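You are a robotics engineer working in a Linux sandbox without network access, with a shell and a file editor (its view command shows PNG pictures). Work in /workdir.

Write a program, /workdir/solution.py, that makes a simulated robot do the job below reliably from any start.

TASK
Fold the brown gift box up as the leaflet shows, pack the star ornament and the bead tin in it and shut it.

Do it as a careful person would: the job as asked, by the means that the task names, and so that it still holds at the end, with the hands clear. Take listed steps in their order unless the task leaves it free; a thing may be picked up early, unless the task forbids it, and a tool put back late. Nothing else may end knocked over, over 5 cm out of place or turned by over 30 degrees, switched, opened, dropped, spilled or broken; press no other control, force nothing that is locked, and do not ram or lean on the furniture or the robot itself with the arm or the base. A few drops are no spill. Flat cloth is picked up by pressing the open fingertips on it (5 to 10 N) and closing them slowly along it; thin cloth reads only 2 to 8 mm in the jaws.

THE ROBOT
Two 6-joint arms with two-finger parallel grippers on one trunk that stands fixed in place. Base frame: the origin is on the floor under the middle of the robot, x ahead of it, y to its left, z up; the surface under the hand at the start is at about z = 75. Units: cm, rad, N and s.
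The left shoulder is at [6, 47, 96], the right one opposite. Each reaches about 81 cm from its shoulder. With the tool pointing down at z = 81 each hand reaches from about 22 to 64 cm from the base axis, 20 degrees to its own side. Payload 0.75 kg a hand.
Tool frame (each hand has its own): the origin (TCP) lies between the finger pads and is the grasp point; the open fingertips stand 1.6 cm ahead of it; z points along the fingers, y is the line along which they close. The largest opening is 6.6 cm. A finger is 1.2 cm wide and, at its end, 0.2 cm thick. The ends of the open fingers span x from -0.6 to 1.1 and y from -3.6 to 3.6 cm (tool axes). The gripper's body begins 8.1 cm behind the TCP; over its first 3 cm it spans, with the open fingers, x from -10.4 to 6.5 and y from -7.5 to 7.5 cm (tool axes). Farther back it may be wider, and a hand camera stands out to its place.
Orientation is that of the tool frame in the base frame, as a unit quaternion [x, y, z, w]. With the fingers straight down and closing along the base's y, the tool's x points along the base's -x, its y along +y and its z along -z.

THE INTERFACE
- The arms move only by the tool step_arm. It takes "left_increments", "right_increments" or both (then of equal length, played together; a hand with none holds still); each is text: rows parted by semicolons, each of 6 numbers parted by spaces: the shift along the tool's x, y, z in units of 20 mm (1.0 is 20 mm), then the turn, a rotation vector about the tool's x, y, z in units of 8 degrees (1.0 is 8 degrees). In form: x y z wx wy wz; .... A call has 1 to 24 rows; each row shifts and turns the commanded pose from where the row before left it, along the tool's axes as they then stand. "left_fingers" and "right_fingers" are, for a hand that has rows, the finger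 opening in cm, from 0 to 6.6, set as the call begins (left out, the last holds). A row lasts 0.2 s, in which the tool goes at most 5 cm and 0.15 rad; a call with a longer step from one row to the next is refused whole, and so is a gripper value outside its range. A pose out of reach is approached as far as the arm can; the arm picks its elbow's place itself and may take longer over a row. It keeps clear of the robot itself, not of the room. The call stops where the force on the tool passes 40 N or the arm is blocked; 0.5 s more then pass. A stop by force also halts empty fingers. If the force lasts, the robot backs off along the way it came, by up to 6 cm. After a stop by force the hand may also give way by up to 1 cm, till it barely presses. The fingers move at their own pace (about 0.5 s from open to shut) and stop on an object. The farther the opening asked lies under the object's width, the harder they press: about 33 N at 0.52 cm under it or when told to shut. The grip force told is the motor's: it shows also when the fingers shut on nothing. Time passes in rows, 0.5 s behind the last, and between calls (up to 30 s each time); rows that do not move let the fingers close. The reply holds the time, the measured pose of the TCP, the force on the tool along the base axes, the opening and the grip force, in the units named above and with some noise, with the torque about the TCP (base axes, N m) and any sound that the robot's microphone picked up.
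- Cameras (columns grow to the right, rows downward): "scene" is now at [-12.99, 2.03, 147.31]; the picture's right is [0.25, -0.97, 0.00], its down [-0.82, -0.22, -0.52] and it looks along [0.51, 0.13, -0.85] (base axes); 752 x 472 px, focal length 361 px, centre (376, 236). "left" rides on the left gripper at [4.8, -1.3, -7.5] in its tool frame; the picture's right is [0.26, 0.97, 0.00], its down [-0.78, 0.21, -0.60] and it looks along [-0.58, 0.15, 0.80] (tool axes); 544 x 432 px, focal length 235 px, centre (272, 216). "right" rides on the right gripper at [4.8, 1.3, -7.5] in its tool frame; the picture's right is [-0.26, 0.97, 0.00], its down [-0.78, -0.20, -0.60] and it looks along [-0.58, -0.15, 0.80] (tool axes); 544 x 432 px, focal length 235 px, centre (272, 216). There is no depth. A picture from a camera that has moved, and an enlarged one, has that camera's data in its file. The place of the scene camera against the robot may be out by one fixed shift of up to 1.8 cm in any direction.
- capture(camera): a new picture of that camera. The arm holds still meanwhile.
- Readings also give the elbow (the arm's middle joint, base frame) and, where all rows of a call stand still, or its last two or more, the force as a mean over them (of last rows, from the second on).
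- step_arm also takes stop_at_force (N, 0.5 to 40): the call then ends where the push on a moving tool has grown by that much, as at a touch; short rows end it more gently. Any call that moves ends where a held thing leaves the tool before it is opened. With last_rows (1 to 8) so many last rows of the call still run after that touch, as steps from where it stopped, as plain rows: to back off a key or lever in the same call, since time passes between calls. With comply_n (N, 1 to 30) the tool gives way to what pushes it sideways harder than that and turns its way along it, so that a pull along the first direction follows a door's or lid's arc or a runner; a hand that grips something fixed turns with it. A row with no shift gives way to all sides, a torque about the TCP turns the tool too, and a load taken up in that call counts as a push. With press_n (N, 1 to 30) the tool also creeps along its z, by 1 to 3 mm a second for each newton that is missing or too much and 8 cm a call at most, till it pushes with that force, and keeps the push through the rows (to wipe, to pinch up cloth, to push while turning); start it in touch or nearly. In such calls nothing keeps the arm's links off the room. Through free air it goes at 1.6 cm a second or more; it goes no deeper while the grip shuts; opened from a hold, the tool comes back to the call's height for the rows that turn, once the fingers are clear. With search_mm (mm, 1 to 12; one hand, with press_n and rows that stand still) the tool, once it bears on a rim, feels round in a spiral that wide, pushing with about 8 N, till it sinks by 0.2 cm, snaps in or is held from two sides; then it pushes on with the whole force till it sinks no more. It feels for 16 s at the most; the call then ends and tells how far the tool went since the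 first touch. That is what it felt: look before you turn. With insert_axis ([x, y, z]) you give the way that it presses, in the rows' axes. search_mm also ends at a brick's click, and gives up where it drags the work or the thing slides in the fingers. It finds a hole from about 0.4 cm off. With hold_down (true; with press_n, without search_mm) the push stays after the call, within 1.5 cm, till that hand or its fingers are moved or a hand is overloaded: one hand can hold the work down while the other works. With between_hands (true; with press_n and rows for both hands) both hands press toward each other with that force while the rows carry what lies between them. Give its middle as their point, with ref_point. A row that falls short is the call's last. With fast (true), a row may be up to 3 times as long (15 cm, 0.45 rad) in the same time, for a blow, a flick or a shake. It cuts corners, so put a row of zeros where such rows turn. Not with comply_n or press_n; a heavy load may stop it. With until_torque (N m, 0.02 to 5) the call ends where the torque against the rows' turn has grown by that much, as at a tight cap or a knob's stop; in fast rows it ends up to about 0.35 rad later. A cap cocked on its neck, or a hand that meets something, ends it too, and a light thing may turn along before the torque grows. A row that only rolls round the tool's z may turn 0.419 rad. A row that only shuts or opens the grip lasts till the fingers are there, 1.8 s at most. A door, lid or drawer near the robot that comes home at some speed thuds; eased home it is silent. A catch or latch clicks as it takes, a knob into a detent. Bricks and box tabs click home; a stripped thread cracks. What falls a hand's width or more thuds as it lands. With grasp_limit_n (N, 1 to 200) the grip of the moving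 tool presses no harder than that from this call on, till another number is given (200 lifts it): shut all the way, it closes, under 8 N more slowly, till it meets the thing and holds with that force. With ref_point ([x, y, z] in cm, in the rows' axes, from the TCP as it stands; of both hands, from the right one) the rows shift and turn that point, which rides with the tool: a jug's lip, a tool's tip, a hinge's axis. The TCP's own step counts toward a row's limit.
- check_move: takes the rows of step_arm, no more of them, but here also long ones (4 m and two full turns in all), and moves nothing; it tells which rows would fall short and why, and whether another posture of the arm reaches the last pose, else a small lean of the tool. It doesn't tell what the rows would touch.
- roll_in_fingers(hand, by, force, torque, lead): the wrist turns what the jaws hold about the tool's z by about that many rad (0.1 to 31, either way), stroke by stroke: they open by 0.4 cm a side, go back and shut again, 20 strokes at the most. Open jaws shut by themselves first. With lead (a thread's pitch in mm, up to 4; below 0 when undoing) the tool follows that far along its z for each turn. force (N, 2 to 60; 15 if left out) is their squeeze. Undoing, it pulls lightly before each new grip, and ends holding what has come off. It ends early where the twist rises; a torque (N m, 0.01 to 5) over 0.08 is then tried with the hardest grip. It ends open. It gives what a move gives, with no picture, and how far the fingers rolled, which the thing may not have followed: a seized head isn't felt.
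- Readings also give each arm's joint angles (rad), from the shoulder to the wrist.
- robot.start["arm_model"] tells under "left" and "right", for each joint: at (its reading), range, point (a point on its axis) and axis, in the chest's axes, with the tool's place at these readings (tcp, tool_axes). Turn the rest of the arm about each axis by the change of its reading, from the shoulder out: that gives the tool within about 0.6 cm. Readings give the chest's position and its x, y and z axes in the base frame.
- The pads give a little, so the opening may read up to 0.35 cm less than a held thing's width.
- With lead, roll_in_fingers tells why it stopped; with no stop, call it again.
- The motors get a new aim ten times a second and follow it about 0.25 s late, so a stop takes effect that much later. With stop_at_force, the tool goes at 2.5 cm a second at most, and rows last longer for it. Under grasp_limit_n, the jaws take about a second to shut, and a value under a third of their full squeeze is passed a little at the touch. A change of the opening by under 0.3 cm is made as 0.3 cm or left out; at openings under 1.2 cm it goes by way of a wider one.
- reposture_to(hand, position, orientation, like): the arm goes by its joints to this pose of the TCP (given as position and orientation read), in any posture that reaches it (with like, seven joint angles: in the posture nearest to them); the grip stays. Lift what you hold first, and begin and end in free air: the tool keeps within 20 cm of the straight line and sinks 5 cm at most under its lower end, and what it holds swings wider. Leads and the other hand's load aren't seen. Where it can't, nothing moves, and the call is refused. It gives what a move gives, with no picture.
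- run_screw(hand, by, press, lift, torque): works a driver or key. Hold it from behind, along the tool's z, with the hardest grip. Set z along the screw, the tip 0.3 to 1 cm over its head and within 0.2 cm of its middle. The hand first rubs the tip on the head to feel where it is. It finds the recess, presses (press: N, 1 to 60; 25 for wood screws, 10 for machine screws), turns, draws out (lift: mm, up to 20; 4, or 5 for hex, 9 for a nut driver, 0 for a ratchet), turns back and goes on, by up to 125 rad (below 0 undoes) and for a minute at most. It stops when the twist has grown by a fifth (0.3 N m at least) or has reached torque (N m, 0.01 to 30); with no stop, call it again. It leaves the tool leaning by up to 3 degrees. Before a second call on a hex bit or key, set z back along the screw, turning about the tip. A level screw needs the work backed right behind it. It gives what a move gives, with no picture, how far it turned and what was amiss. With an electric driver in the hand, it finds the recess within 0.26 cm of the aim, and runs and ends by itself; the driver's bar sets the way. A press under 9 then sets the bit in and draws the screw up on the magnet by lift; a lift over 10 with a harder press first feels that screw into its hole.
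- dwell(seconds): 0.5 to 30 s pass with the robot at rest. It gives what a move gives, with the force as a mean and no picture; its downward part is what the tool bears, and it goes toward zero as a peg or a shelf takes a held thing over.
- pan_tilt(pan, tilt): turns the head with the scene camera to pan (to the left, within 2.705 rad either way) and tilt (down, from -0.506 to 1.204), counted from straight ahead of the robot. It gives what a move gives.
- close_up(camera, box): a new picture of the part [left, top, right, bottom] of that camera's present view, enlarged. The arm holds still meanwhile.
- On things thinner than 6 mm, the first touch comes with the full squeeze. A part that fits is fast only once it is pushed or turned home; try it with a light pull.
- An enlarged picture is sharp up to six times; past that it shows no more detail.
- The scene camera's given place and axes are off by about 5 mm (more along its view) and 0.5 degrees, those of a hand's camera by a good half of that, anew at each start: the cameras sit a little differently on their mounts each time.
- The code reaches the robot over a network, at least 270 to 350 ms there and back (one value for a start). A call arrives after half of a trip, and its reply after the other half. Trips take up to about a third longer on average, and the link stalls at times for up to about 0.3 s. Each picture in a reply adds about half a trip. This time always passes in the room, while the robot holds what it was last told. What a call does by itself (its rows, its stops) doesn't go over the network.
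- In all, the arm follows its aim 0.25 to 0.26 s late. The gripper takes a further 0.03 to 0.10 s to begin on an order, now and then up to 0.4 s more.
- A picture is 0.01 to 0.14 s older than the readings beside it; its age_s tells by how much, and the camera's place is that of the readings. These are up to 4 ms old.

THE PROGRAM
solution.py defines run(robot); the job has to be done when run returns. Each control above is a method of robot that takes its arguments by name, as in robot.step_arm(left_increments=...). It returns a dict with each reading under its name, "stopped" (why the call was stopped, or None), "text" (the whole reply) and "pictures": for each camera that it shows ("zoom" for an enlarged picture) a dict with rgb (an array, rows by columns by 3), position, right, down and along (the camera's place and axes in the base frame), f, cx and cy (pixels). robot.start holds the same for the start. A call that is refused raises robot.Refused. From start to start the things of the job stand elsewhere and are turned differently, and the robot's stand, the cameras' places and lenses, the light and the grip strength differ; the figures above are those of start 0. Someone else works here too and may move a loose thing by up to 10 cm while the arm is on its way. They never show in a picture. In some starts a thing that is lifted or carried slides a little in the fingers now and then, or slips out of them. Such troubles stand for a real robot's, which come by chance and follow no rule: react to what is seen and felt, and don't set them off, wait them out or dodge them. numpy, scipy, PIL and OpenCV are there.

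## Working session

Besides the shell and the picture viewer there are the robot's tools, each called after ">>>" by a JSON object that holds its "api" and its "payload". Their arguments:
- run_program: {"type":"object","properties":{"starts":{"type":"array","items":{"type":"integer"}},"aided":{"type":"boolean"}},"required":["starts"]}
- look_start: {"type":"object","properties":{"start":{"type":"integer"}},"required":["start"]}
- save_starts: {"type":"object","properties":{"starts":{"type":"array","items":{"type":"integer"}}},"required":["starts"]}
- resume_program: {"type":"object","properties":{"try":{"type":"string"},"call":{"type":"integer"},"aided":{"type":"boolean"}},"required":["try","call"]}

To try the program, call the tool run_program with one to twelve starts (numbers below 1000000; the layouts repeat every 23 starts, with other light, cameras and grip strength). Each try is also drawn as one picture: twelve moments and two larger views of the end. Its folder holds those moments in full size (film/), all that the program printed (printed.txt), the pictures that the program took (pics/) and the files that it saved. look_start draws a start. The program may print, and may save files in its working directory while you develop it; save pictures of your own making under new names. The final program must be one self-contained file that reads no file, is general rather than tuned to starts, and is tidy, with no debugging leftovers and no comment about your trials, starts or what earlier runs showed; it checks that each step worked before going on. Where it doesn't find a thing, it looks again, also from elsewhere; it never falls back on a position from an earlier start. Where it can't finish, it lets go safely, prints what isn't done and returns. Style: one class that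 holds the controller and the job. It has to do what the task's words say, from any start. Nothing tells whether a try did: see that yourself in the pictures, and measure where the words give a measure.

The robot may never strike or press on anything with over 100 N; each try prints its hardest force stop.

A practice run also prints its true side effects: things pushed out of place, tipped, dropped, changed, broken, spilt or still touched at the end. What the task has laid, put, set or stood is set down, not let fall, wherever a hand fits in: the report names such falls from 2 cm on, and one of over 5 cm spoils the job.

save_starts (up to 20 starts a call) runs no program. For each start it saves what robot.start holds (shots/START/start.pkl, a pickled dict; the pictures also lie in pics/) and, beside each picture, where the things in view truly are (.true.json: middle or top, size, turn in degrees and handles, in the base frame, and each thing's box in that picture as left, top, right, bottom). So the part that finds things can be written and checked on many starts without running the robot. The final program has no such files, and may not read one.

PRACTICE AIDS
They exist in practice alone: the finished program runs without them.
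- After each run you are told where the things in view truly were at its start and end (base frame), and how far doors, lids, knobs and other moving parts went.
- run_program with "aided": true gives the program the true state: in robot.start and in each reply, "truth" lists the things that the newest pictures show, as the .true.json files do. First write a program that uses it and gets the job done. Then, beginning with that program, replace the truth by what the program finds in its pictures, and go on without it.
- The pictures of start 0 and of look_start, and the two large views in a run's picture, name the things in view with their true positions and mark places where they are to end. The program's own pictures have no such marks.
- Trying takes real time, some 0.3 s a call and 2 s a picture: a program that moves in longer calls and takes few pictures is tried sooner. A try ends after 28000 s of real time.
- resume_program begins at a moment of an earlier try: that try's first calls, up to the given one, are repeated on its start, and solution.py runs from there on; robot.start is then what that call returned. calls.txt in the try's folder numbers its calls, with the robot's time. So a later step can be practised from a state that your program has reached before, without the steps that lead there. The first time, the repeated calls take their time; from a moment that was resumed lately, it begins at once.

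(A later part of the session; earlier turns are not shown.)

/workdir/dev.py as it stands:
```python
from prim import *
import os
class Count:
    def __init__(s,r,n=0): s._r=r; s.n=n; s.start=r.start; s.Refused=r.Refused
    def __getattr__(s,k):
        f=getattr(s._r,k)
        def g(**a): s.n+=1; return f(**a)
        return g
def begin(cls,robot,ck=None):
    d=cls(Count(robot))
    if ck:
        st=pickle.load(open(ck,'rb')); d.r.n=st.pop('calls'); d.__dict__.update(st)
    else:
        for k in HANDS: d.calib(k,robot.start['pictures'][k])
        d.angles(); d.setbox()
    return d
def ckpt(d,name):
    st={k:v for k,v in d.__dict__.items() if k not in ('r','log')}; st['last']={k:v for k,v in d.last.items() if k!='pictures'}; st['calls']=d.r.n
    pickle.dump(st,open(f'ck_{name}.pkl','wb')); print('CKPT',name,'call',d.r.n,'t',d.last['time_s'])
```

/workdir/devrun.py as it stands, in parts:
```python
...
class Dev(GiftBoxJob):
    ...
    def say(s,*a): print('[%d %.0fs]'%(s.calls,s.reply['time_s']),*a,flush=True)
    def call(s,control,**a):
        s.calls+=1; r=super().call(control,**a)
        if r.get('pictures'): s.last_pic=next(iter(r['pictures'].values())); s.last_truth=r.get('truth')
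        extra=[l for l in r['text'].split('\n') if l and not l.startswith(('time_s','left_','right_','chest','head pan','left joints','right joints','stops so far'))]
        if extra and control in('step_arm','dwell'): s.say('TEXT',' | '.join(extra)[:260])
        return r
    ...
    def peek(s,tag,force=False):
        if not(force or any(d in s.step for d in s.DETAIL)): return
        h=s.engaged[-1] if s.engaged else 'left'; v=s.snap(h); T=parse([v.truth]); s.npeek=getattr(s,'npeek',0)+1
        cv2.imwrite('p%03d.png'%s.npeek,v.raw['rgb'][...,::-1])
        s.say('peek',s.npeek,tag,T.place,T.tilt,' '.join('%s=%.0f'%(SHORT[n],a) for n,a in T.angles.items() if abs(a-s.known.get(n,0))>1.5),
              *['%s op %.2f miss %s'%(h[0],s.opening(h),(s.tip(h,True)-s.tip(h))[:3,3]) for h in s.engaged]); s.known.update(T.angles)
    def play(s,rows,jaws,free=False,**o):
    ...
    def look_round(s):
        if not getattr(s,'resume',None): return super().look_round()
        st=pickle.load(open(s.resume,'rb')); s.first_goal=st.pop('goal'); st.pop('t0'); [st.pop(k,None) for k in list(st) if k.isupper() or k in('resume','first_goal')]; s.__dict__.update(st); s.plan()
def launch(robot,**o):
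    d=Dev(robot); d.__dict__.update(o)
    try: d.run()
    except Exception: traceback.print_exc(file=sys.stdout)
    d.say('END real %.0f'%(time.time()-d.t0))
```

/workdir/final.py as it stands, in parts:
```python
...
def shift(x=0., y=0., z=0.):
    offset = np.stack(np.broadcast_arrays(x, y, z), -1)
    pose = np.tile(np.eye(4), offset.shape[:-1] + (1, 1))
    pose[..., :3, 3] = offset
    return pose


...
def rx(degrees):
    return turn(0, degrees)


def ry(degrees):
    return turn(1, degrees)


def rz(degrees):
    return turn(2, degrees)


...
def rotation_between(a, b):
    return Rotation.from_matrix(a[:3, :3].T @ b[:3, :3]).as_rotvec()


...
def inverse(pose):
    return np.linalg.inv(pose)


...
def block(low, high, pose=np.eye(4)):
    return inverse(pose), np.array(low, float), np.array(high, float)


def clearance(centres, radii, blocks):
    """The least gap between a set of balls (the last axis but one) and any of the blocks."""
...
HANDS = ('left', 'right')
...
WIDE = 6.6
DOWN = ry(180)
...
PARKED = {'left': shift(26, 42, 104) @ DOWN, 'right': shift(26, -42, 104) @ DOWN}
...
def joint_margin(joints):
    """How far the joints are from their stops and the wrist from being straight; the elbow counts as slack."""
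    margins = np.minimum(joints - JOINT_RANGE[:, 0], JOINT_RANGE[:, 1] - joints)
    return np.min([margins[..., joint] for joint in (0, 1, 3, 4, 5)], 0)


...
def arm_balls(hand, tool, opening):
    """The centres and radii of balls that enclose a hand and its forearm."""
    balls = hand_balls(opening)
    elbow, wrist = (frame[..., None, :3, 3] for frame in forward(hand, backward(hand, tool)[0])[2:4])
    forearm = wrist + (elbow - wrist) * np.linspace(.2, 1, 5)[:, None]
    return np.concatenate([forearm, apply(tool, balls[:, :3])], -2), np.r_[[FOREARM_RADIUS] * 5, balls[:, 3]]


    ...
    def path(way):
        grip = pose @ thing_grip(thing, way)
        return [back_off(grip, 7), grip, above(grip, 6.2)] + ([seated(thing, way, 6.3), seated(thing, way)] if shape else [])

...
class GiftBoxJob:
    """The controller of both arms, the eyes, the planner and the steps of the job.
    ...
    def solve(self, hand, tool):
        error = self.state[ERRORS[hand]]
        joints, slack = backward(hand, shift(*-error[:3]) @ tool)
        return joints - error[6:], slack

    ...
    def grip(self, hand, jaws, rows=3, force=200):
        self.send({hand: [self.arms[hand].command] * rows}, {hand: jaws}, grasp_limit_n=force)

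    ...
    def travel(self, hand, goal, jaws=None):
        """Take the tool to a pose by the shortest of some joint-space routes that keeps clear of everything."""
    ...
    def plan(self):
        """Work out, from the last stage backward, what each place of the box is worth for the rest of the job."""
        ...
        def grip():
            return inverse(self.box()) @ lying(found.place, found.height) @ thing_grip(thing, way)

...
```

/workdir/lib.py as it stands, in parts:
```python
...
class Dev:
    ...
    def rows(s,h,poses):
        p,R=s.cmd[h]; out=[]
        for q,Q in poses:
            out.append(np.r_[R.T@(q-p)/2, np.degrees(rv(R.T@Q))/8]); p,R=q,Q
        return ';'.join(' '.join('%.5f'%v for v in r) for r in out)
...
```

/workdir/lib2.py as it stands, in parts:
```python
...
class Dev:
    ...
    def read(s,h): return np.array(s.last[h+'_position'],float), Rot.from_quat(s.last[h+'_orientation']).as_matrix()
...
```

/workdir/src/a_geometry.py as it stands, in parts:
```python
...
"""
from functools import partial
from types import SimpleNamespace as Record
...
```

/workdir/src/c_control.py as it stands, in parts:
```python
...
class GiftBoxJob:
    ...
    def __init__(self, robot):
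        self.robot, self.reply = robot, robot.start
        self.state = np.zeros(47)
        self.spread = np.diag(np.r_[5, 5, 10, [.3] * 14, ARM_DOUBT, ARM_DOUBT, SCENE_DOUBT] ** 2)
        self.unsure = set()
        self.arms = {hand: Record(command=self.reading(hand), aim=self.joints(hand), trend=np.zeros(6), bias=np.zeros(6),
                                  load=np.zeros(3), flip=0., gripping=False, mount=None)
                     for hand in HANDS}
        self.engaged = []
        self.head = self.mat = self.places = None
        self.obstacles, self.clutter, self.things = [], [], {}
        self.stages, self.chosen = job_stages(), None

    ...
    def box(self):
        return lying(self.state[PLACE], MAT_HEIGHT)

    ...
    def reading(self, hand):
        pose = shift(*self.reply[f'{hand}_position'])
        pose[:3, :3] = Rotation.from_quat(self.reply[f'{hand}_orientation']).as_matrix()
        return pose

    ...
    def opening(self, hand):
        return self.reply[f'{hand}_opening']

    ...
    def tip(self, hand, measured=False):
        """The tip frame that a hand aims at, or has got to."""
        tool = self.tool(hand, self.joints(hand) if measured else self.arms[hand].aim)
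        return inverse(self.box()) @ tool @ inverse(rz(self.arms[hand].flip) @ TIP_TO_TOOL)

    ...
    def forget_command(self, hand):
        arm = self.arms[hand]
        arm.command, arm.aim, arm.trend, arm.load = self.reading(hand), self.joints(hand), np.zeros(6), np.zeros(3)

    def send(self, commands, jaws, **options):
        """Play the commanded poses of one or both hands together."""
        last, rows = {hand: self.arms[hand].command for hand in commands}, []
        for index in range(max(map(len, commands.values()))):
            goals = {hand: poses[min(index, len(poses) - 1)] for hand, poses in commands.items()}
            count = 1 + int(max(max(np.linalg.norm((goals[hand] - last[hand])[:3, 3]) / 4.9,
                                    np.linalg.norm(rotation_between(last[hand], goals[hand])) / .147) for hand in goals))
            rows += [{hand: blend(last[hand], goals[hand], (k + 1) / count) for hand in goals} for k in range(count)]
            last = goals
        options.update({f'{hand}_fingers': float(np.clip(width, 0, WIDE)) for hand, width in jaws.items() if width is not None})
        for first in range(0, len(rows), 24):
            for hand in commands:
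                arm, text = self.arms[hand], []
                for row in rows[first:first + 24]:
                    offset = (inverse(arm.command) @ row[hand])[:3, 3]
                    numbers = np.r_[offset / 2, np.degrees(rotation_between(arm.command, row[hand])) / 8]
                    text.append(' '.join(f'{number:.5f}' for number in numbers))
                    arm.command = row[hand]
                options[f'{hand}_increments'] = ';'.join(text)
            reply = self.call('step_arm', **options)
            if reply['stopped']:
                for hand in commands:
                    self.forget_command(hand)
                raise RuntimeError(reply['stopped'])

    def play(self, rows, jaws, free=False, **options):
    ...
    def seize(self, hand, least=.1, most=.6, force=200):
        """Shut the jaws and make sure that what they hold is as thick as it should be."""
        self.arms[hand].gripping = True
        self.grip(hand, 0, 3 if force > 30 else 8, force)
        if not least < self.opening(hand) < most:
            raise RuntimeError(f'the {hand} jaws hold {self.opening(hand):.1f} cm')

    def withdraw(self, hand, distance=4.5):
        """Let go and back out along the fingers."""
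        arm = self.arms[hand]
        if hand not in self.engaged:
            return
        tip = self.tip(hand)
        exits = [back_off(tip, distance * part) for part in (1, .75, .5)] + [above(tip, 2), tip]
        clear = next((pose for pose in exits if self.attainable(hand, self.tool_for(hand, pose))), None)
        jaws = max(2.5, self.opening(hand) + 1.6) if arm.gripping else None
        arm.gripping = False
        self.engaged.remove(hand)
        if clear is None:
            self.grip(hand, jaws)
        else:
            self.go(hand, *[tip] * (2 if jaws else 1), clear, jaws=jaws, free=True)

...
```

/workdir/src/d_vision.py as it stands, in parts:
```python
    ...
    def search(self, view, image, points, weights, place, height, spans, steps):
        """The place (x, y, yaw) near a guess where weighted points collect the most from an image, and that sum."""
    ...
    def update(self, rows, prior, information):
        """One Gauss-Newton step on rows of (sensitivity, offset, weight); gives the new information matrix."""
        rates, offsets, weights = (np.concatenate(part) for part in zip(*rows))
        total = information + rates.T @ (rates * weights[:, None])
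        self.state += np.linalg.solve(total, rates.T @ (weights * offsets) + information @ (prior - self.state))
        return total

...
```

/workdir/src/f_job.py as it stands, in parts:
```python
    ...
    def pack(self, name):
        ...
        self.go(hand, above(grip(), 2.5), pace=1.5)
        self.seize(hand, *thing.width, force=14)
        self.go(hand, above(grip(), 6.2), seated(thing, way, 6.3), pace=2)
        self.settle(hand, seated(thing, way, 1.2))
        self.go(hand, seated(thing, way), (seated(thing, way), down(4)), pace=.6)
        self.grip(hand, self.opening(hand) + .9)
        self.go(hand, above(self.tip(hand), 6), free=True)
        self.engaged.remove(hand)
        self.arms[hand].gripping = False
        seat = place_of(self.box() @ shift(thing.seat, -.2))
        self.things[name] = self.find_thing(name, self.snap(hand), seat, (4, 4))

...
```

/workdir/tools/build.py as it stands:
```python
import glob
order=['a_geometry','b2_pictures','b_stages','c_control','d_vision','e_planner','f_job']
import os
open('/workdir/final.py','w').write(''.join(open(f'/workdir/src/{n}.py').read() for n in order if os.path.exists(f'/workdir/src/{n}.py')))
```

View /workdir/runs/059_start0/film.png

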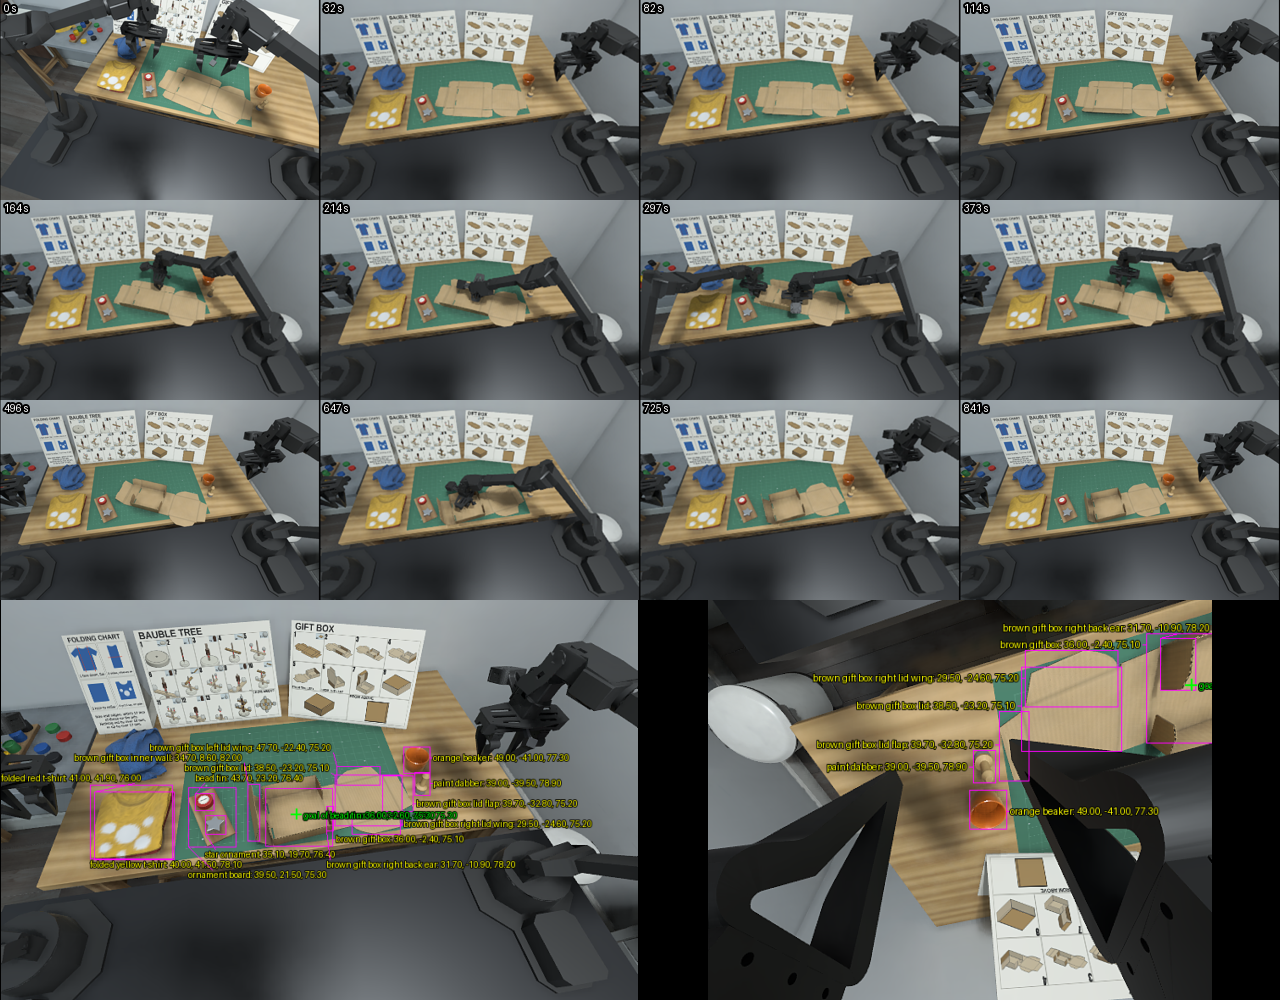

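```bash
cd /workdir && grep -n "stopped" lib2.py dev.py job*.py prim.py | head; grep -l "left the tool" runs/0[345]*/printed.txt; sed -n 1,200p job5.py | head -120; grep -n "" runs/050_start0/printed.txt | cut -c1-220 | head -50
```

```text
lib2.py:73:            if s.last['stopped'] or 'out of reach' in s.last['text']:
runs/036_start0/printed.txt
runs/059_start0/printed.txt
from job4 import *
def ballsv(h,p,R):
    c=p[...,None,:]+BODY[:,:3]@np.swapaxes(R,-1,-2); q=ikv(h,p,R)[0]; a=q[...,1]+arm.CRANK
    e=arm.SH[h]+arm.UPPER*np.stack([np.sin(a)*np.cos(q[...,0]),np.sin(a)*np.sin(q[...,0]),np.cos(a)],-1)
    fore=c[...,10:11,:]+(e[...,None,:]-c[...,10:11,:])*np.array([.2,.4,.6,.8,1])[:,None]
    return np.concatenate([c,fore],-2)
RAD=np.r_[BODY[:,3],[3.8]*5]
class O(N):
    def presses(s,h,spots):
        L=[(P,lean,turn,yaw) for P in spots for lean in (0,15,25,35,45) for turn in range(0,360 if lean else 1,30) for yaw in range(0,360,45)]
        R=np.array([s.B[0]@rot(rot(UP,t)@[1,0,0],l)@frame(-UP,rot(UP,y)@[0,1,0]) for _,l,t,y in L]); p=np.array([s.W(k[0]) for k in L])-R@TIP
        m=marginv(h,np.stack([p,p+3*UP],1)-s.cal(h)[1],np.stack([R,R],1)); ok=m>.08
        return [k for k,o in zip(L,ok) if o],p[ok],R[ok],m[ok]
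    def roll2(s,h='left',r=3.7):
        c0=[s.ang[k] for k in ('front','top','inner')]; best=None; a0,t0,i0=c0; o=other(h)
        steps=[((50,t0,i0),45,5.6,0,0),((68,t0+2,58),42,5.6,1,0),((82,t0+3,64),34,5.6,1,1),((87,t0+5,78),24,5.6,0,2),((88,t0+7,95),15,5.4,0,3),((88,t0+8,112),9,None,0,3),((88,t0+10,128),4,None,0,3),((89,t0+14,138),0,None,0,2),((90,35,130),0,None,0,2),((90,55,125),0,None,0,0)]
        L,pp,RR,mm=s.presses(o,[(x,7.65,5.8) for x in (-6,-4,4,6)]); C=np.stack([ballsv(o,pp+k*UP,RR) for k in (0,2.5)],1).reshape(len(L),-1,3); rad=np.tile(RAD,2)
        base=np.array([k[1]/30 for k in L])+30*np.maximum(0,.15-mm)+.1*np.abs(ikv(o,pp,RR)[0][:,5]); hold=balls(o,s.goal(o))
        for g,phi,x in itertools.product((1,-1),range(-30,31,10),(-5,-2.5,0,2.5,5)):
            tool=lambda lean,g=g,phi=phi:rot([1,0,0],-lean)@rot([0,1,0],phi)@frame(-UP,[0,g,0])
            def f(c,lean,w,Fy=0,Fz=0,off=(0,0,0),g=g,tool=tool,x=x):
                P=s.wall(c,r,x)+off
                if w is None:
                    l=np.radians(lean); a=np.radians(c[0]); u=np.array([np.cos(l),-np.sin(l)]); n=np.array([np.sin(a),-np.cos(a)]); top=[8.15,.15]+5.11*np.array([np.cos(a),np.sin(a)])+.15*n
                    w=min(6.2,(top-P[1:])@n/(n@u)) if lean<90-c[0] else (top-P[1:])@u
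                return s.at(P,tool(lean),TIP-[0,g*w/2,0],(0,-Fy,-Fz)),w
            P=[f(*k)[0] for k in steps]; m=s.margin(h,P)
            if m<0: continue
            b=balls(h,P[-1]); G=(np.linalg.norm(C[:,:,None]-b[:,:3],axis=-1)-rad[:,None]-b[:,3]).min((1,2)); c=base+2*np.maximum(0,2.5-G); i=c.argmin()
            cost=c[i]+abs(phi)/30+30*max(0,.12-m)+.1*abs(s.ik(h,*P[0][:2])[0][5])+2*max(0,2.5-gap(b,hold))
            if best is None or cost<best[0]: best=cost,m,f,(g,phi,x,L[i],G[i],mm[i],gap(b,hold)),pp[i],RR[i]
        _,m,f,info,p,R=best; print('roll',m,info)
        s.travel(h,f(*steps[0],off=(0,2.5,.5))[0],f=5.6,z=84); s.locate(h); s.settle(h,f(*steps[0],off=(0,1.2,0))[0])
        for k in steps:
            w,u=f(*k); s.go(h,w,f=u,step=1,turn=4,grasp_limit_n=200); s.rec('%s %.1f'%(np.round(k[0]),u),h)
        s.grip(h,0,3); s.rec('shut',h); ckpt(s,'shut')
        q,Q=s.goal(o); s.go(o,(q,Q),(q+3*UP,Q),free=True); s.rec('free',h)
        s.travel(o,(p+2.5*UP-6*s.V([0,1,0]),R),f=0,z=85); s.go(o,(p+2.5*UP,R),free=True); s.locate(o,'pr'); s.settle(o,(p+.7*UP,R)); s.rec('over',o); ckpt(s,'over')
        for F in (8,14,20,25): s.go(o,(p-.02*F*UP,R,(0,0,-F)),wait=1); s.rec('F%d'%F,o)
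        s.grip(h,1.5,3); s.rec('eased',o); s.grip(h,0,3); s.rec('shut',o)
        s.go(o,(p,R),(p+3*UP,R),free=True); s.rec('up',o)
        s.grip(h,3,3); s.rec('open',o)
1:free [90.5, 58.2, 121.2, 90.6, 91.8, 90.0, 90.0] [-0.3  1.  -1.7] [0.1 0.2 1.3] 0.78 [-6.18  7.68  6.56] None
2:press [90.5, 58.5, 120.9, 90.6, 91.8, 90.0, 90.0] [-2.5 -3.2 17.7] [-0.7 -0.1  0.9] 0.78 [-6.22  7.68  5.56] None
3:G [90.1, 67.9, 112.1, 90.4, 91.6, 90.0, 90.0] [-1.6 -3.5 17.2] [-4.   3.9 12.6] 0.86 [-6.18  7.59  5.51] None
4:TEXT ['heard: click, click']
5:20 [89.7, 80.4, 100.0, 88.8, 91.4, 90.0, 90.0] [ 0.1 -0.9 21.4] [-2.5  2.2 11.1] 0.9 [-6.17  7.57  5.35] None
6:25 [89.7, 81.5, 98.9, 88.8, 91.3, 90.0, 90.0] [ 0.8  1.6 26.4] [-2.8  3.8 10.8] 0.9 [-6.17  7.57  5.34] None
7:30 [89.9, 88.8, 91.7, 89.1, 91.3, 90.0, 90.0] [ 0.9  0.2 29.4] [-1.5  1.  10.3] 0.9 [-6.16  7.52  5.26] None
8:35 [89.9, 89.8, 90.7, 89.2, 91.3, 90.0, 90.0] [ 1.6  2.9 35.9] [-1.9  0.7 10.3] 0.9 [-6.16  7.5   5.24] None
9:TEXT ['stopped in row 3 (right hand): the force on the tool passed its limit at 44 N (the readings are from after the stop); the commanded pose is now the measured one']
10:40 [89.9, 90.3, 90.3, 89.2, 91.3, 90.0, 90.0] [-0.4 -0.1  1.3] [-2.5  4.6 -0.1] 0.9 [-6.15  7.49  5.27] None
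11:open [89.5, 88.9, 90.3, 89.2, 91.3, 90.0, 89.6] [ 1.4  0.8 -0.6] [ 4.6 -5.7 -1.6] 2.96 [-6.15  7.51  5.29] None
12:up [89.4, 88.9, 90.3, 89.2, 91.3, 90.0, 89.6] [-0.1  1.1 -1.9] [ 5.7 -5.6 -0.9] 2.96 [-5.62  7.34  8.95] None
```

```bash
cd /workdir && python - <<'EOF'
p='src/c_control.py'; s=open(p).read()
s=s.replace('''            reply = self.call('step_arm', **options)
            if reply['stopped']:
                for hand in commands:
                    self.forget_command(hand)
                raise RuntimeError(reply['stopped'])
''','''            stop = self.call('step_arm', **options)['stopped']
            slip = re.search(r'row (\\d+) \\((\\w+) hand\\): the held thing left', stop or '')
            if slip and not self.arms[slip[2]].holding:
                for hand in commands:
                    self.arms[hand].command = self.reading(hand)
                return self.send({hand: [row[hand] for row in rows[first + int(slip[1]) - 1:]] for hand in commands}, jaws, **options)
            if stop:
                for hand in commands:
                    self.forget_command(hand)
                raise RuntimeError(stop)
''').replace('''"""Play the commanded poses of one or both hands together."""''','''"""Play the commanded poses of one or both hands together; card that is only pushed may slide off the fingers."""''')
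s=s.replace("gripping=False, mount=None","gripping=False, holding=False, mount=None")
s=s.replace('''            raise RuntimeError(f'the {hand} jaws hold {self.opening(hand):.1f} cm')
''','''            raise RuntimeError(f'the {hand} jaws hold {self.opening(hand):.1f} cm')
        self.arms[hand].holding = True
''').replace("        arm.gripping = False\n","        arm.gripping = arm.holding = False\n")
open(p,'w').write(s)
p='src/f_job.py'; s=open(p).read()
s=s.replace("self.arms[hand].gripping = False","self.arms[hand].gripping = self.arms[hand].holding = False")
open(p,'w').write(s)
p='src/a_geometry.py'; s=open(p).read()
s=s.replace("from functools import partial","import re\nfrom functools import partial")
open(p,'w').write(s)
p='devrun.py'; s=open(p).read()
s=s.replace("s.__dict__.update(st); s.plan()","s.__dict__.update(st)\n        for a in s.arms.values(): a.__dict__.setdefault('holding',False)\n        s.plan()")
s=s.replace("'%s op %.2f miss %s'%(h[0],s.opening(h),(s.tip(h,True)-s.tip(h))[:3,3])","'%s op %.2f miss %s F %s'%(h[0],s.opening(h),(s.tip(h,True)-s.tip(h))[:3,3],np.round(s.box()[:3,:3].T@s.reply[h+'_ft_force']))")
s=s.replace("s.say('TEXT',' | '.join(extra)[:260])","s.say('TEXT',' | '.join(extra)[:110])")
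open(p,'w').write(s)
EOF
python tools/build.py; cat > solution.py <<'EOF'
import sys; sys.path.insert(0,'/workdir')
from devrun import launch
def run(robot):
    launch(robot,REPAIR=True,TRIES=1,DETAIL=('roll!',),resume='/workdir/runs/059_start0/ck314.pkl',STOP='back up')
EOF
```

```text
(no output)
```

>>> {"api": "resume_program", "payload": {"try": "059_start0", "call": 314, "aided": true}}

```text
start 0: the program ran to its end; ended at 828 s after 55 calls; force stops 0; side effects: gift box inner is still touched; picture: runs/060_start0/film.png
truly, at the start (base frame, cm): brown gift box middle [42.7, -3.7, 75.1], turned 168.0 degrees; star ornament middle [35.1, 19.8, 76.4], turned -58.0 degrees; brown gift box inside top [42.7, -3.9, 75.3], turned 168.0 degrees; bead tin middle [43.7, 23.2, 76.4], turned -68.0 degrees; brown gift box right back ear middle [30.6, -12.1, 75.1], turned to 0.0 degrees (shut 90.0, open 0.0); ornament board middle [39.5, 21.5, 75.3], turned -68.0 degrees; brown gift box right side middle [32.7, -1.6, 75.1], turned to -0.0 degrees (shut 90.0, open 0.0); brown gift box right front ear middle [35.0, 8.9, 75.1], turned to -0.0 degrees (shut 90.0, open 0.0); brown gift box back wall middle [40.5, -14.2, 75.1], turned to -0.0 degrees (shut 90.0, open 0.0); brown gift box inner wall middle [46.1, 12.4, 75.1], turned to 0.0 degrees (shut 90.0, open 0.0); brown gift box right lid wing middle [29.4, -22.6, 75.1], turned to 0.0 degrees (shut 90.0, open 0.0); brown gift box wall top middle [45.5, 9.6, 75.1], turned to -0.0 degrees (shut 90.0, open 0.0); brown gift box front wall middle [44.9, 6.8, 75.1], turned to -0.0 degrees (shut 90.0, open 0.0); folded yellow t-shirt middle [40.0, 41.5, 78.1], turned -89.0 degrees; brown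 gift box lid middle [38.4, -24.2, 75.1], turned to 0.0 degrees (shut 90.0, open 0.0); folded red t-shirt middle [41.0, 41.9, 76.0], turned -91.0 degrees
truly, at the end (base frame, cm): brown gift box middle [35.5, -1.1, 75.2], turned -171.0 degrees; star ornament middle [35.1, 19.7, 76.4], turned -58.0 degrees; brown gift box inside top [35.6, -1.2, 75.3], turned -171.0 degrees; bead tin middle [43.7, 23.2, 76.4], turned -68.0 degrees; brown gift box left front ear middle [39.0, 7.5, 77.7], turned to 89.5 degrees (shut 90.0, open 0.0); brown gift box inner wall middle [34.5, 5.5, 78.6], turned to 110.5 degrees (shut 90.0, open 0.0); brown gift box wall top middle [34.2, 7.0, 80.5], turned to 41.7 degrees (shut 90.0, open 0.0); brown gift box front wall middle [34.2, 7.1, 77.7], turned to 87.9 degrees (shut 90.0, open 0.0); brown gift box left side middle [43.1, 0.2, 77.7], turned to 89.1 degrees (shut 90.0, open 0.0); brown gift box right front ear middle [29.6, 5.9, 77.7], turned to 89.5 degrees (shut 90.0, open 0.0); brown gift box right side middle [28.0, -2.3, 77.7], turned to 89.1 degrees (shut 90.0, open 0.0); ornament board middle [39.5, 21.5, 75.3], turned -68.0 degrees; brown gift box left back ear middle [41.6, -8.2, 77.7], turned to 86.3 degrees (shut 90.0, open 0.0); brown gift box right back ear middle [32.1, -9.7, 77.7], turned to 86.4 degrees (shut 90.0, open 0.0); brown gift box back wall middle [37.3, -11.6, 75.2], turned to -0.0 degrees (shut 90.0, open 0.0); brown gift box lid middle [38.9, -21.7, 75.1], turned to 0.0 degrees (shut 90.0, open 0.0)
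truly, parts that move: brown gift box right back ear turns from 90 (shut) to 0 (open) degrees: 0 at the start, -0.9 to 148 on the way, 86.4 at the end; brown gift box right side turns from 90 (shut) to 0 (open) degrees: -0 at the start, -0 to 134.8 on the way, 89.1 at the end; brown gift box right front ear turns from 90 (shut) to 0 (open) degrees: -0 at the start, -0.9 to 145.9 on the way, 89.5 at the end; brown gift box back wall turns from 90 (shut) to 0 (open) degrees: -0 at the start, -1.3 to 0.7 on the way, -0 at the end; brown gift box inner wall turns from 90 (shut) to 0 (open) degrees: 0 at the start, 0 to 139.2 on the way, 110.5 at the end; brown gift box right lid wing turns from 90 (shut) to 0 (open) degrees: 0 at the start, 0 to 1.3 on the way, 1 at the end; brown gift box wall top turns from 90 (shut) to 0 (open) degrees: -0 at the start, -2.3 to 57.7 on the way, 41.7 at the end; brown gift box front wall turns from 90 (shut) to 0 (open) degrees: -0 at the start, -1.8 to 90.7 on the way, 87.9 at the end
] peek 11 go [35.5 -1.6  9. ] 0 front=66 top=4 inner=62 r op 4.13 miss [ 0.2 -0.1 -0. ] F [ 1.  2. 14.] l op 5.62 miss [-0.2 -0.1 -0.1] F [-2.  3.  2.]
[345 790s] peek 12 go [35.5 -1.6  9. ] 0 front=77 top=6 inner=70 r op 4.13 miss [ 0.2 -0.1 -0. ] F [ 2.  1. 14.] l op 5.62 miss [-0.2  0.1 -0. ] F [-2.  3.  1.]
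[347 793s] peek 13 go [35.5 -1.6  9. ] 0 front=80 top=9 inner=88 r op 4.13 miss [ 0.2 -0.1 -0. ] F [ 1.  0. 14.] l op 5.62 miss [-0.2  0.3 -0.3] F [-2.  2.  3.]
[349 796s] peek 14 go [35.5 -1.6  9. ] 0 top=11 inner=105 r op 4.13 miss [ 0.2 -0.1 -0. ] F [ 1.  0. 14.] l op 5.34 miss [-0.2  0.4 -0.3] F [-0.  2.  2.]
[351 798s] peek 15 go [35.5 -1.6  9. ] 0 front=84 inner=119 r op 4.13 miss [ 0.2 -0.1 -0. ] F [ 1.  1. 14.] l op 3.35 miss [-0.2  0.3 -0.3] F [-0.  3.  2.]
[353 800s] peek 16 go [35.5 -1.6  9. ] 0 front=89 inner=133 r op 4.13 miss [ 0.2 -0.1 -0. ] F [ 1. -0. 14.] l op 2.61 miss [-0.2 -0.  -0.1] F [-1.  2.  3.]
[355 803s] peek 17 go [35.4 -1.6  9. ] 0 front=90 inner=139 r op 4.13 miss [ 0.2 -0.1 -0. ] F [ 1. -0. 14.] l op 2.03 miss [-0.3 -0.2  0.3] F [-0.  0.  6.]
[357 805s] peek 18 go [35.4 -1.6  9. ] 0 top=19 inner=137 r op 4.13 miss [ 0.2 -0.1 -0. ] F [ 2.  0. 13.] l op 1.76 miss [-0.3 -0.3  0.6] F [-1.  5. 12.]
[359 807s] peek 19 go [35.4 -1.6  9. ] 0 top=33 inner=132 r op 4.13 miss [ 0.2 -0.1 -0. ] F [ 1.  1. 14.] l op 1.33 miss [-0.2 -0.5  0.9] F [ 0. -1.  9.]
[362 817s] TEXT right hand out of reach, approached as far as the arm can: row 24 (row 24: the arm would meet the other arm; s
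[363 818s] TEXT right hand out of reach, approached as far as the arm can: row 1 (row 1: the arm would meet the other arm; sho
Trying to fold the front up and roll it in: the right arm did not follow.
[364 819s] TEXT left hand out of reach, approached as far as the arm can: row 3 (row 3: the arm would meet the other arm; shor
[367 821s] TEXT left hand out of reach, approached as far as the arm can: row 1 (row 1: the arm would meet the other arm; shor
Stopped: the left arm did not follow.
[368 822s] TEXT left hand out of reach, approached as far as the arm can: row 1 (row 1: the arm would meet the other arm; shor
The left hand is not parked: the left arm did not follow.
Not done: fold the front up and roll it in; fold the right back ear clear of the back; fold the left back ear clear of the back; fold the back up; fold the right wing in; fold the left wing in; fold the flap in; pack the star ornament; pack the bead tin; shut the lid
[369 828s] END real 78
```

```bash
cd /workdir && cut -c1-200 runs/060_start0/printed.txt | head -22; tail -12 runs/060_start0/calls.txt; grep -h "meet the other" -r runs/060_start0/*.txt | head -3
```

```text
[314 725s] GOAL fold the front up and roll it in lack 20 real 25
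[314 725s] BEGIN roll [35.6 -1.5  9.1] cost 1.3 ['left 5 0 0', 'right 0 180', 'right -6 7.65 4 225 45 0']
[317 756s] fit 43 sr 0s true [35.6 -1.6  9. ] perr [0.  0.1 0.1]  | inner=44(+7) Rw=1(+3) Lw=1(-3) REPAIRED
[320 760s] peek 1 go [35.6 -1.6  9. ] 0  r op 6.59 miss [ 0.2 -0.3 -0.2] F [ 4.  3. -1.]
[322 762s] peek 2 go [35.6 -1.6  9. ] 0  r op 6.59 miss [-0.1  0.4  0.3] F [-1. -0. -2.]
[324 763s] peek 3 go [35.6 -1.6  9. ] 0  r op 6.59 miss [ 0.3 -0.1 -0. ] F [0. 0. 2.]
[326 766s] peek 4 go [35.6 -1.6  9. ] 0  r op 6.44 miss [ 0.3 -0.3 -0.1] F [ 3.  2. 13.]
[328 768s] peek 5 go [35.5 -1.6  9. ] 0 Rs=81 Rb=84 Ls=82 Lb=83 r op 5.93 miss [ 0.3 -0.6 -0. ] F [-1. -3. 15.]
[330 770s] peek 6 go [35.5 -1.6  9. ] 0 Rs=84 Rb=88 Ls=85 Lb=86 r op 5.42 miss [ 0.2 -0.6 -0.1] F [ 0. -2. 15.]
[332 772s] peek 7 go [35.5 -1.6  9. ] 0 Rs=86 Rb=91 Ls=88 Lb=90 r op 4.99 miss [ 0.2 -0.3 -0. ] F [-1. -2. 14.]
[334 774s] peek 8 go [35.5 -1.6  9. ] 0 Rs=89 Ls=91 r op 4.49 miss [ 0.2 -0.2 -0.1] F [ 2.  2. 14.]
[336 776s] peek 9 go [35.5 -1.6  9. ] 0 Rs=91 r op 4.17 miss [ 0.1 -0.1 -0. ] F [-0.  0. 14.]
[338 781s] fit 44 l 0s true [35.5 -1.6  9. ] perr [-0.1  0.1 -0.2]  | Rs=91(-1) Rb=90(-4) Ls=92(+0) Lb=90(-4)
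[341 785s] peek 10 go [35.5 -1.6  9. ] 0 front=51 inner=52 r op 4.13 miss [ 0.2 -0.1 -0. ] F [ 1.  1. 15.] l op 5.62 miss [-0.1  0.  -0.2] F [-1.  2.  1.]
[343 788s] peek 11 go [35.5 -1.6  9. ] 0 front=66 top=4 inner=62 r op 4.13 miss [ 0.2 -0.1 -0. ] F [ 1.  2. 14.] l op 5.62 miss [-0.2 -0.1 -0.1] F [-2.  3.  2.]
[345 790s] peek 12 go [35.5 -1.6  9. ] 0 front=77 top=6 inner=70 r op 4.13 miss [ 0.2 -0.1 -0. ] F [ 2.  1. 14.] l op 5.62 miss [-0.2  0.1 -0. ] F [-2.  3.  1.]
[347 793s] peek 13 go [35.5 -1.6  9. ] 0 front=80 top=9 inner=88 r op 4.13 miss [ 0.2 -0.1 -0. ] F [ 1.  0. 14.] l op 5.62 miss [-0.2  0.3 -0.3] F [-2.  2.  3.]
[349 796s] peek 14 go [35.5 -1.6  9. ] 0 top=11 inner=105 r op 4.13 miss [ 0.2 -0.1 -0. ] F [ 1.  0. 14.] l op 5.34 miss [-0.2  0.4 -0.3] F [-0.  2.  2.]
[351 798s] peek 15 go [35.5 -1.6  9. ] 0 front=84 inner=119 r op 4.13 miss [ 0.2 -0.1 -0. ] F [ 1.  1. 14.] l op 3.35 miss [-0.2  0.3 -0.3] F [-0.  3.  2.]
[353 800s] peek 16 go [35.5 -1.6  9. ] 0 front=89 inner=133 r op 4.13 miss [ 0.2 -0.1 -0. ] F [ 1. -0. 14.] l op 2.61 miss [-0.2 -0.  -0.1] F [-1.  2.  3.]
[355 803s] peek 17 go [35.4 -1.6  9. ] 0 front=90 inner=139 r op 4.13 miss [ 0.2 -0.1 -0. ] F [ 1. -0. 14.] l op 2.03 miss [-0.3 -0.2  0.3] F [-0.  0.  6.]
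[357 805s] peek 18 go [35.4 -1.6  9. ] 0 top=19 inner=137 r op 4.13 miss [ 0.2 -0.1 -0. ] F [ 2.  0. 13.] l op 1.76 miss [-0.3 -0.3  0.6] F [-1.  5. 12.]
358 807.0 s step_arm
359 807.3 s capture
360 809.0 s step_arm
361 810.9 s step_arm
362 816.6 s step_arm
363 817.7 s step_arm
364 819.4 s step_arm
365 819.7 s capture
366 820.2 s capture
367 821.4 s step_arm
368 822.5 s step_arm
369 827.6 s step_arm
[362 817s] TEXT right hand out of reach, approached as far as the arm can: row 24 (row 24: the arm would meet the other arm; s
[363 818s] TEXT right hand out of reach, approached as far as the arm can: row 1 (row 1: the arm would meet the other arm; sho
[364 819s] TEXT left hand out of reach, approached as far as the arm can: row 3 (row 3: the arm would meet the other arm; shor
```

View /workdir/runs/060_start0/film.png

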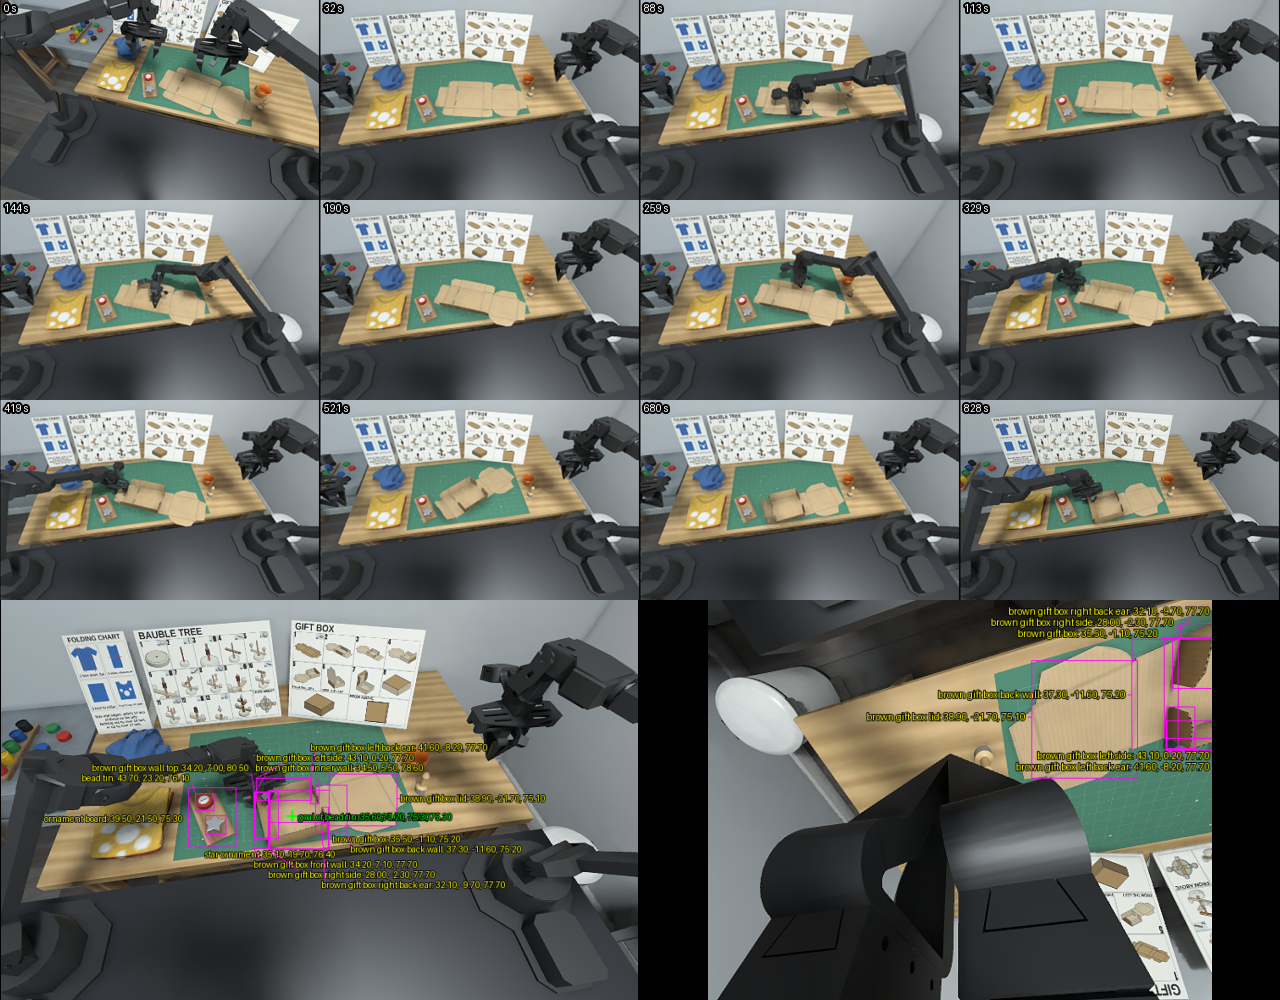

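```bash
cd /workdir && cat > probe.py <<'EOF'
import sys; sys.path.insert(0,'/workdir')
from devrun import *
def text(cur,poses):
    out=[]
    for p in poses:
        n=np.r_[(inverse(cur)@p)[:3,3]/2,np.degrees(rotation_between(cur,p))/8]; out.append(' '.join('%.5f'%v for v in n)); cur=p
    return ';'.join(out)
def probe(robot):
    j=GiftBoxJob(robot); rng=np.random.default_rng(0); data=[]
    for h in HANDS: j.travel(h,PARKED[h],WIDE)
    for k in range(8):
        while True:
            L=shift(36,6,92)@rz(rng.uniform(0,360))@ry(rng.uniform(0,40))@rz(rng.uniform(0,360))@DOWN
            q,s=j.solve('left',L)
            if s>2 and joint_margin(q)>.15: break
        ol,orr=[(0,0),(6.6,6.6),(0,6.6),(6.6,0)][k%4]
        j.travel('left',L,ol); j.grip('right',orr); Lr=j.reading('left'); n=0
        while n<45:
            R=rz(rng.uniform(0,360))@ry(rng.uniform(0,45))@rz(rng.uniform(0,360))@DOWN
            d=(rz(rng.uniform(-100,100))@rx(rng.uniform(-50,15)))[:3,1]*-1
            line=np.array([shift(*(Lr[:3,3]+d*t))@R for t in np.arange(34,0,-.5)])
            c,r=arm_balls('right',line,orr); C,Rr=arm_balls('left',Lr,ol)
            g=np.array([(cdist(x,C)-r[:,None]-Rr).min() for x in c]); i=np.argmax(g<7)
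            if i==0: continue
            line=line[i:i+22]; q,s=j.solve('right',line)
            if len(line)<22 or s.min()<1 or joint_margin(q).min()<.1 or np.abs(np.diff(q,axis=0)).max()>.5: continue
            if clearance(c[i:i+22],r,[block((-99,-199,0),(19,199,84.5))]).min()<1: continue
            t=j.call('check_move',right_increments=text(j.arms['right'].command,[shift(0,-12,5)@line[0],*line]))['text']
            data.append(dict(left=Lr,lc=j.arms['left'].command,ol=ol,orr=orr,line=line,text=t,g=g[i:i+22])); n+=1
            if len(data)<3: print(t[:900])
    pickle.dump(data,open('probe.pkl','wb'))
EOF
cat > solution.py <<'EOF'
import sys; sys.path.insert(0,'/workdir')
from probe import probe
def run(robot):
    probe(robot)
EOF
```

```text
(no output)
```

>>> {"api": "run_program", "payload": {"starts": [0], "aided": true}}

```text
start 0: the program ran to its end; ended at 178 s after 379 calls; force stops 0; side effects: none; picture: runs/061_start0/film.png
truly, at the start (base frame, cm): brown gift box middle [42.7, -3.7, 75.1], turned 168.0 degrees; star ornament middle [35.1, 19.8, 76.4], turned -58.0 degrees; brown gift box inside top [42.7, -3.9, 75.3], turned 168.0 degrees; bead tin middle [43.7, 23.2, 76.4], turned -68.0 degrees; brown gift box right back ear middle [30.6, -12.1, 75.1], turned to 0.0 degrees (shut 90.0, open 0.0); ornament board middle [39.5, 21.5, 75.3], turned -68.0 degrees; brown gift box right side middle [32.7, -1.6, 75.1], turned to -0.0 degrees (shut 90.0, open 0.0); brown gift box right front ear middle [35.0, 8.9, 75.1], turned to -0.0 degrees (shut 90.0, open 0.0); brown gift box back wall middle [40.5, -14.2, 75.1], turned to -0.0 degrees (shut 90.0, open 0.0); brown gift box inner wall middle [46.1, 12.4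, 75.1], turned to 0.0 degrees (shut 90.0, open 0.0); brown gift box right lid wing middle [29.4, -22.6, 75.1], turned to 0.0 degrees (shut 90.0, open 0.0); brown gift box wall top middle [45.5, 9.6, 75.1], turned to -0.0 degrees (shut 90.0, open 0.0); brown gift box front wall middle [44.9, 6.8, 75.1], turned to -0.0 degrees (shut 90.0, open 0.0); folded yellow t-shirt middle [40.0, 41.5, 78.1], turned -89.0 degrees; brown gift box lid middle [38.4, -24.2, 75.1], turned to 0.0 degrees (shut 90.0, open 0.0); folded red t-shirt middle [41.0, 41.9, 76.0], turned -91.0 degrees
truly, at the end (base frame, cm): brown gift box middle [42.7, -3.7, 75.1], turned 168.0 degrees; star ornament middle [35.1, 19.8, 76.4], turned -58.0 degrees; brown gift box inside top [42.7, -3.9, 75.3], turned 168.0 degrees; bead tin middle [43.7, 23.2, 76.4], turned -68.0 degrees; brown gift box right front ear middle [35.0, 8.9, 75.1], turned to -0.0 degrees (shut 90.0, open 0.0); brown gift box front wall middle [44.9, 6.8, 75.1], turned to -0.0 degrees (shut 90.0, open 0.0); brown gift box right side middle [32.7, -1.6, 75.1], turned to -0.0 degrees (shut 90.0, open 0.0); brown gift box wall top middle [45.5, 9.6, 75.1], turned to -0.0 degrees (shut 90.0, open 0.0); brown gift box inner wall middle [46.1, 12.4, 75.1], turned to 0.0 degrees (shut 90.0, open 0.0); ornament board middle [39.5, 21.5, 75.3], turned -68.0 degrees; brown gift box left front ear middle [54.9, 4.7, 75.1], turned to -0.0 degrees (shut 90.0, open 0.0); brown gift box right back ear middle [30.6, -12.1, 75.1], turned to 0.0 degrees (shut 90.0, open 0.0); brown gift box left side middle [52.7, -5.8, 75.1], turned to -0.0 degrees (shut 90.0, open 0.0); brown gift box back wall middle [40.5, -14.2, 75.1], turned to -0.0 degrees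 (shut 90.0, open 0.0); paint dabber middle [39.0, -39.5, 78.9], turned 90.0 degrees; brown gift box lid flap middle [36.4, -33.7, 75.1], turned to 0.0 degrees (shut 90.0, open 0.0)
truly, parts that move: brown gift box right back ear turns from 90 (shut) to 0 (open) degrees: 0 at the start, 0 to 0 on the way, 0 at the end; brown gift box right side turns from 90 (shut) to 0 (open) degrees: -0 at the start, -0 to -0 on the way, -0 at the end; brown gift box right front ear turns from 90 (shut) to 0 (open) degrees: -0 at the start, -0 to -0 on the way, -0 at the end; brown gift box back wall turns from 90 (shut) to 0 (open) degrees: -0 at the start, -0 to -0 on the way, -0 at the end; brown gift box inner wall turns from 90 (shut) to 0 (open) degrees: 0 at the start, 0 to 0 on the way, 0 at the end; brown gift box right lid wing turns from 90 (shut) to 0 (open) degrees: 0 at the start, 0 to 0 on the way, 0 at the end; brown gift box wall top turns from 90 (shut) to 0 (open) degrees: -0 at the start, -0 to -0 on the way, -0 at the end; brown gift box front wall turns from 90 (shut) to 0 (open) degrees: -0 at the start, -0 to -0 on the way, -0 at the end
every row is in reach
every row is in reach
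```

```bash
cd /workdir && python - <<'EOF'
import pickle,collections,numpy as np
D=pickle.load(open('runs/061_start0/probe.pkl','rb'))
print(len(D),collections.Counter(d['text'][:25] for d in D).most_common(6))
for d in [d for d in D if 'other' in d['text']][:4]: print(d['text'][:700],np.round(d['g'][[0,-1]],1))
print(np.percentile([d['g'].min() for d in D if 'every' in d['text']],(0,10,50,90)))
EOF
```

```text
360 [('right hand would fall sho', 183), ('every row is in reach', 177)]
right hand would fall short: row 1, 2, 3, 4, 5, 6, 7, 8, 9, 10, 11, 12, 13, 14, 15, 16, 17, 18, 19, 20, 21, 22, 23 (row 1: joint 6 at its end (1 is at the shoulder); short by 3.8 cm and 0.681 rad; another posture of the arm reaches the last pose) [ 6.8 -0.8]
right hand would fall short: row 16, 17, 18, 19, 20, 21, 22, 23 (row 16: the arm would meet the other arm; short by 0.4 cm and 0.0 rad; no clear posture reaches the last pose from here; it does with the tool turned by [0.175, -0.192, -0.035] rad about the base axes) [ 6.7 -1. ]
right hand would fall short: row 23 (row 23: the arm would meet the other arm; short by 0.6 cm and 0.0 rad; no clear posture reaches the last pose from here; it does with the tool turned by [0.244, 0.017, -0.087] rad about the base axes) [ 6.8 -2.7]
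right hand would fall short: row 1, 2, 3, 4, 5, 6, 7, 8, 9, 10, 11, 12, 13, 14, 15, 16, 17, 18, 19, 20, 21, 22, 23 (row 1: joint 6 at its end (1 is at the shoulder); short by 3.2 cm and 0.279 rad; another posture of the arm reaches the last pose) [ 6.6 -2.6]
[-3.63869175 -2.68522642 -1.40962263  0.20853401]
```

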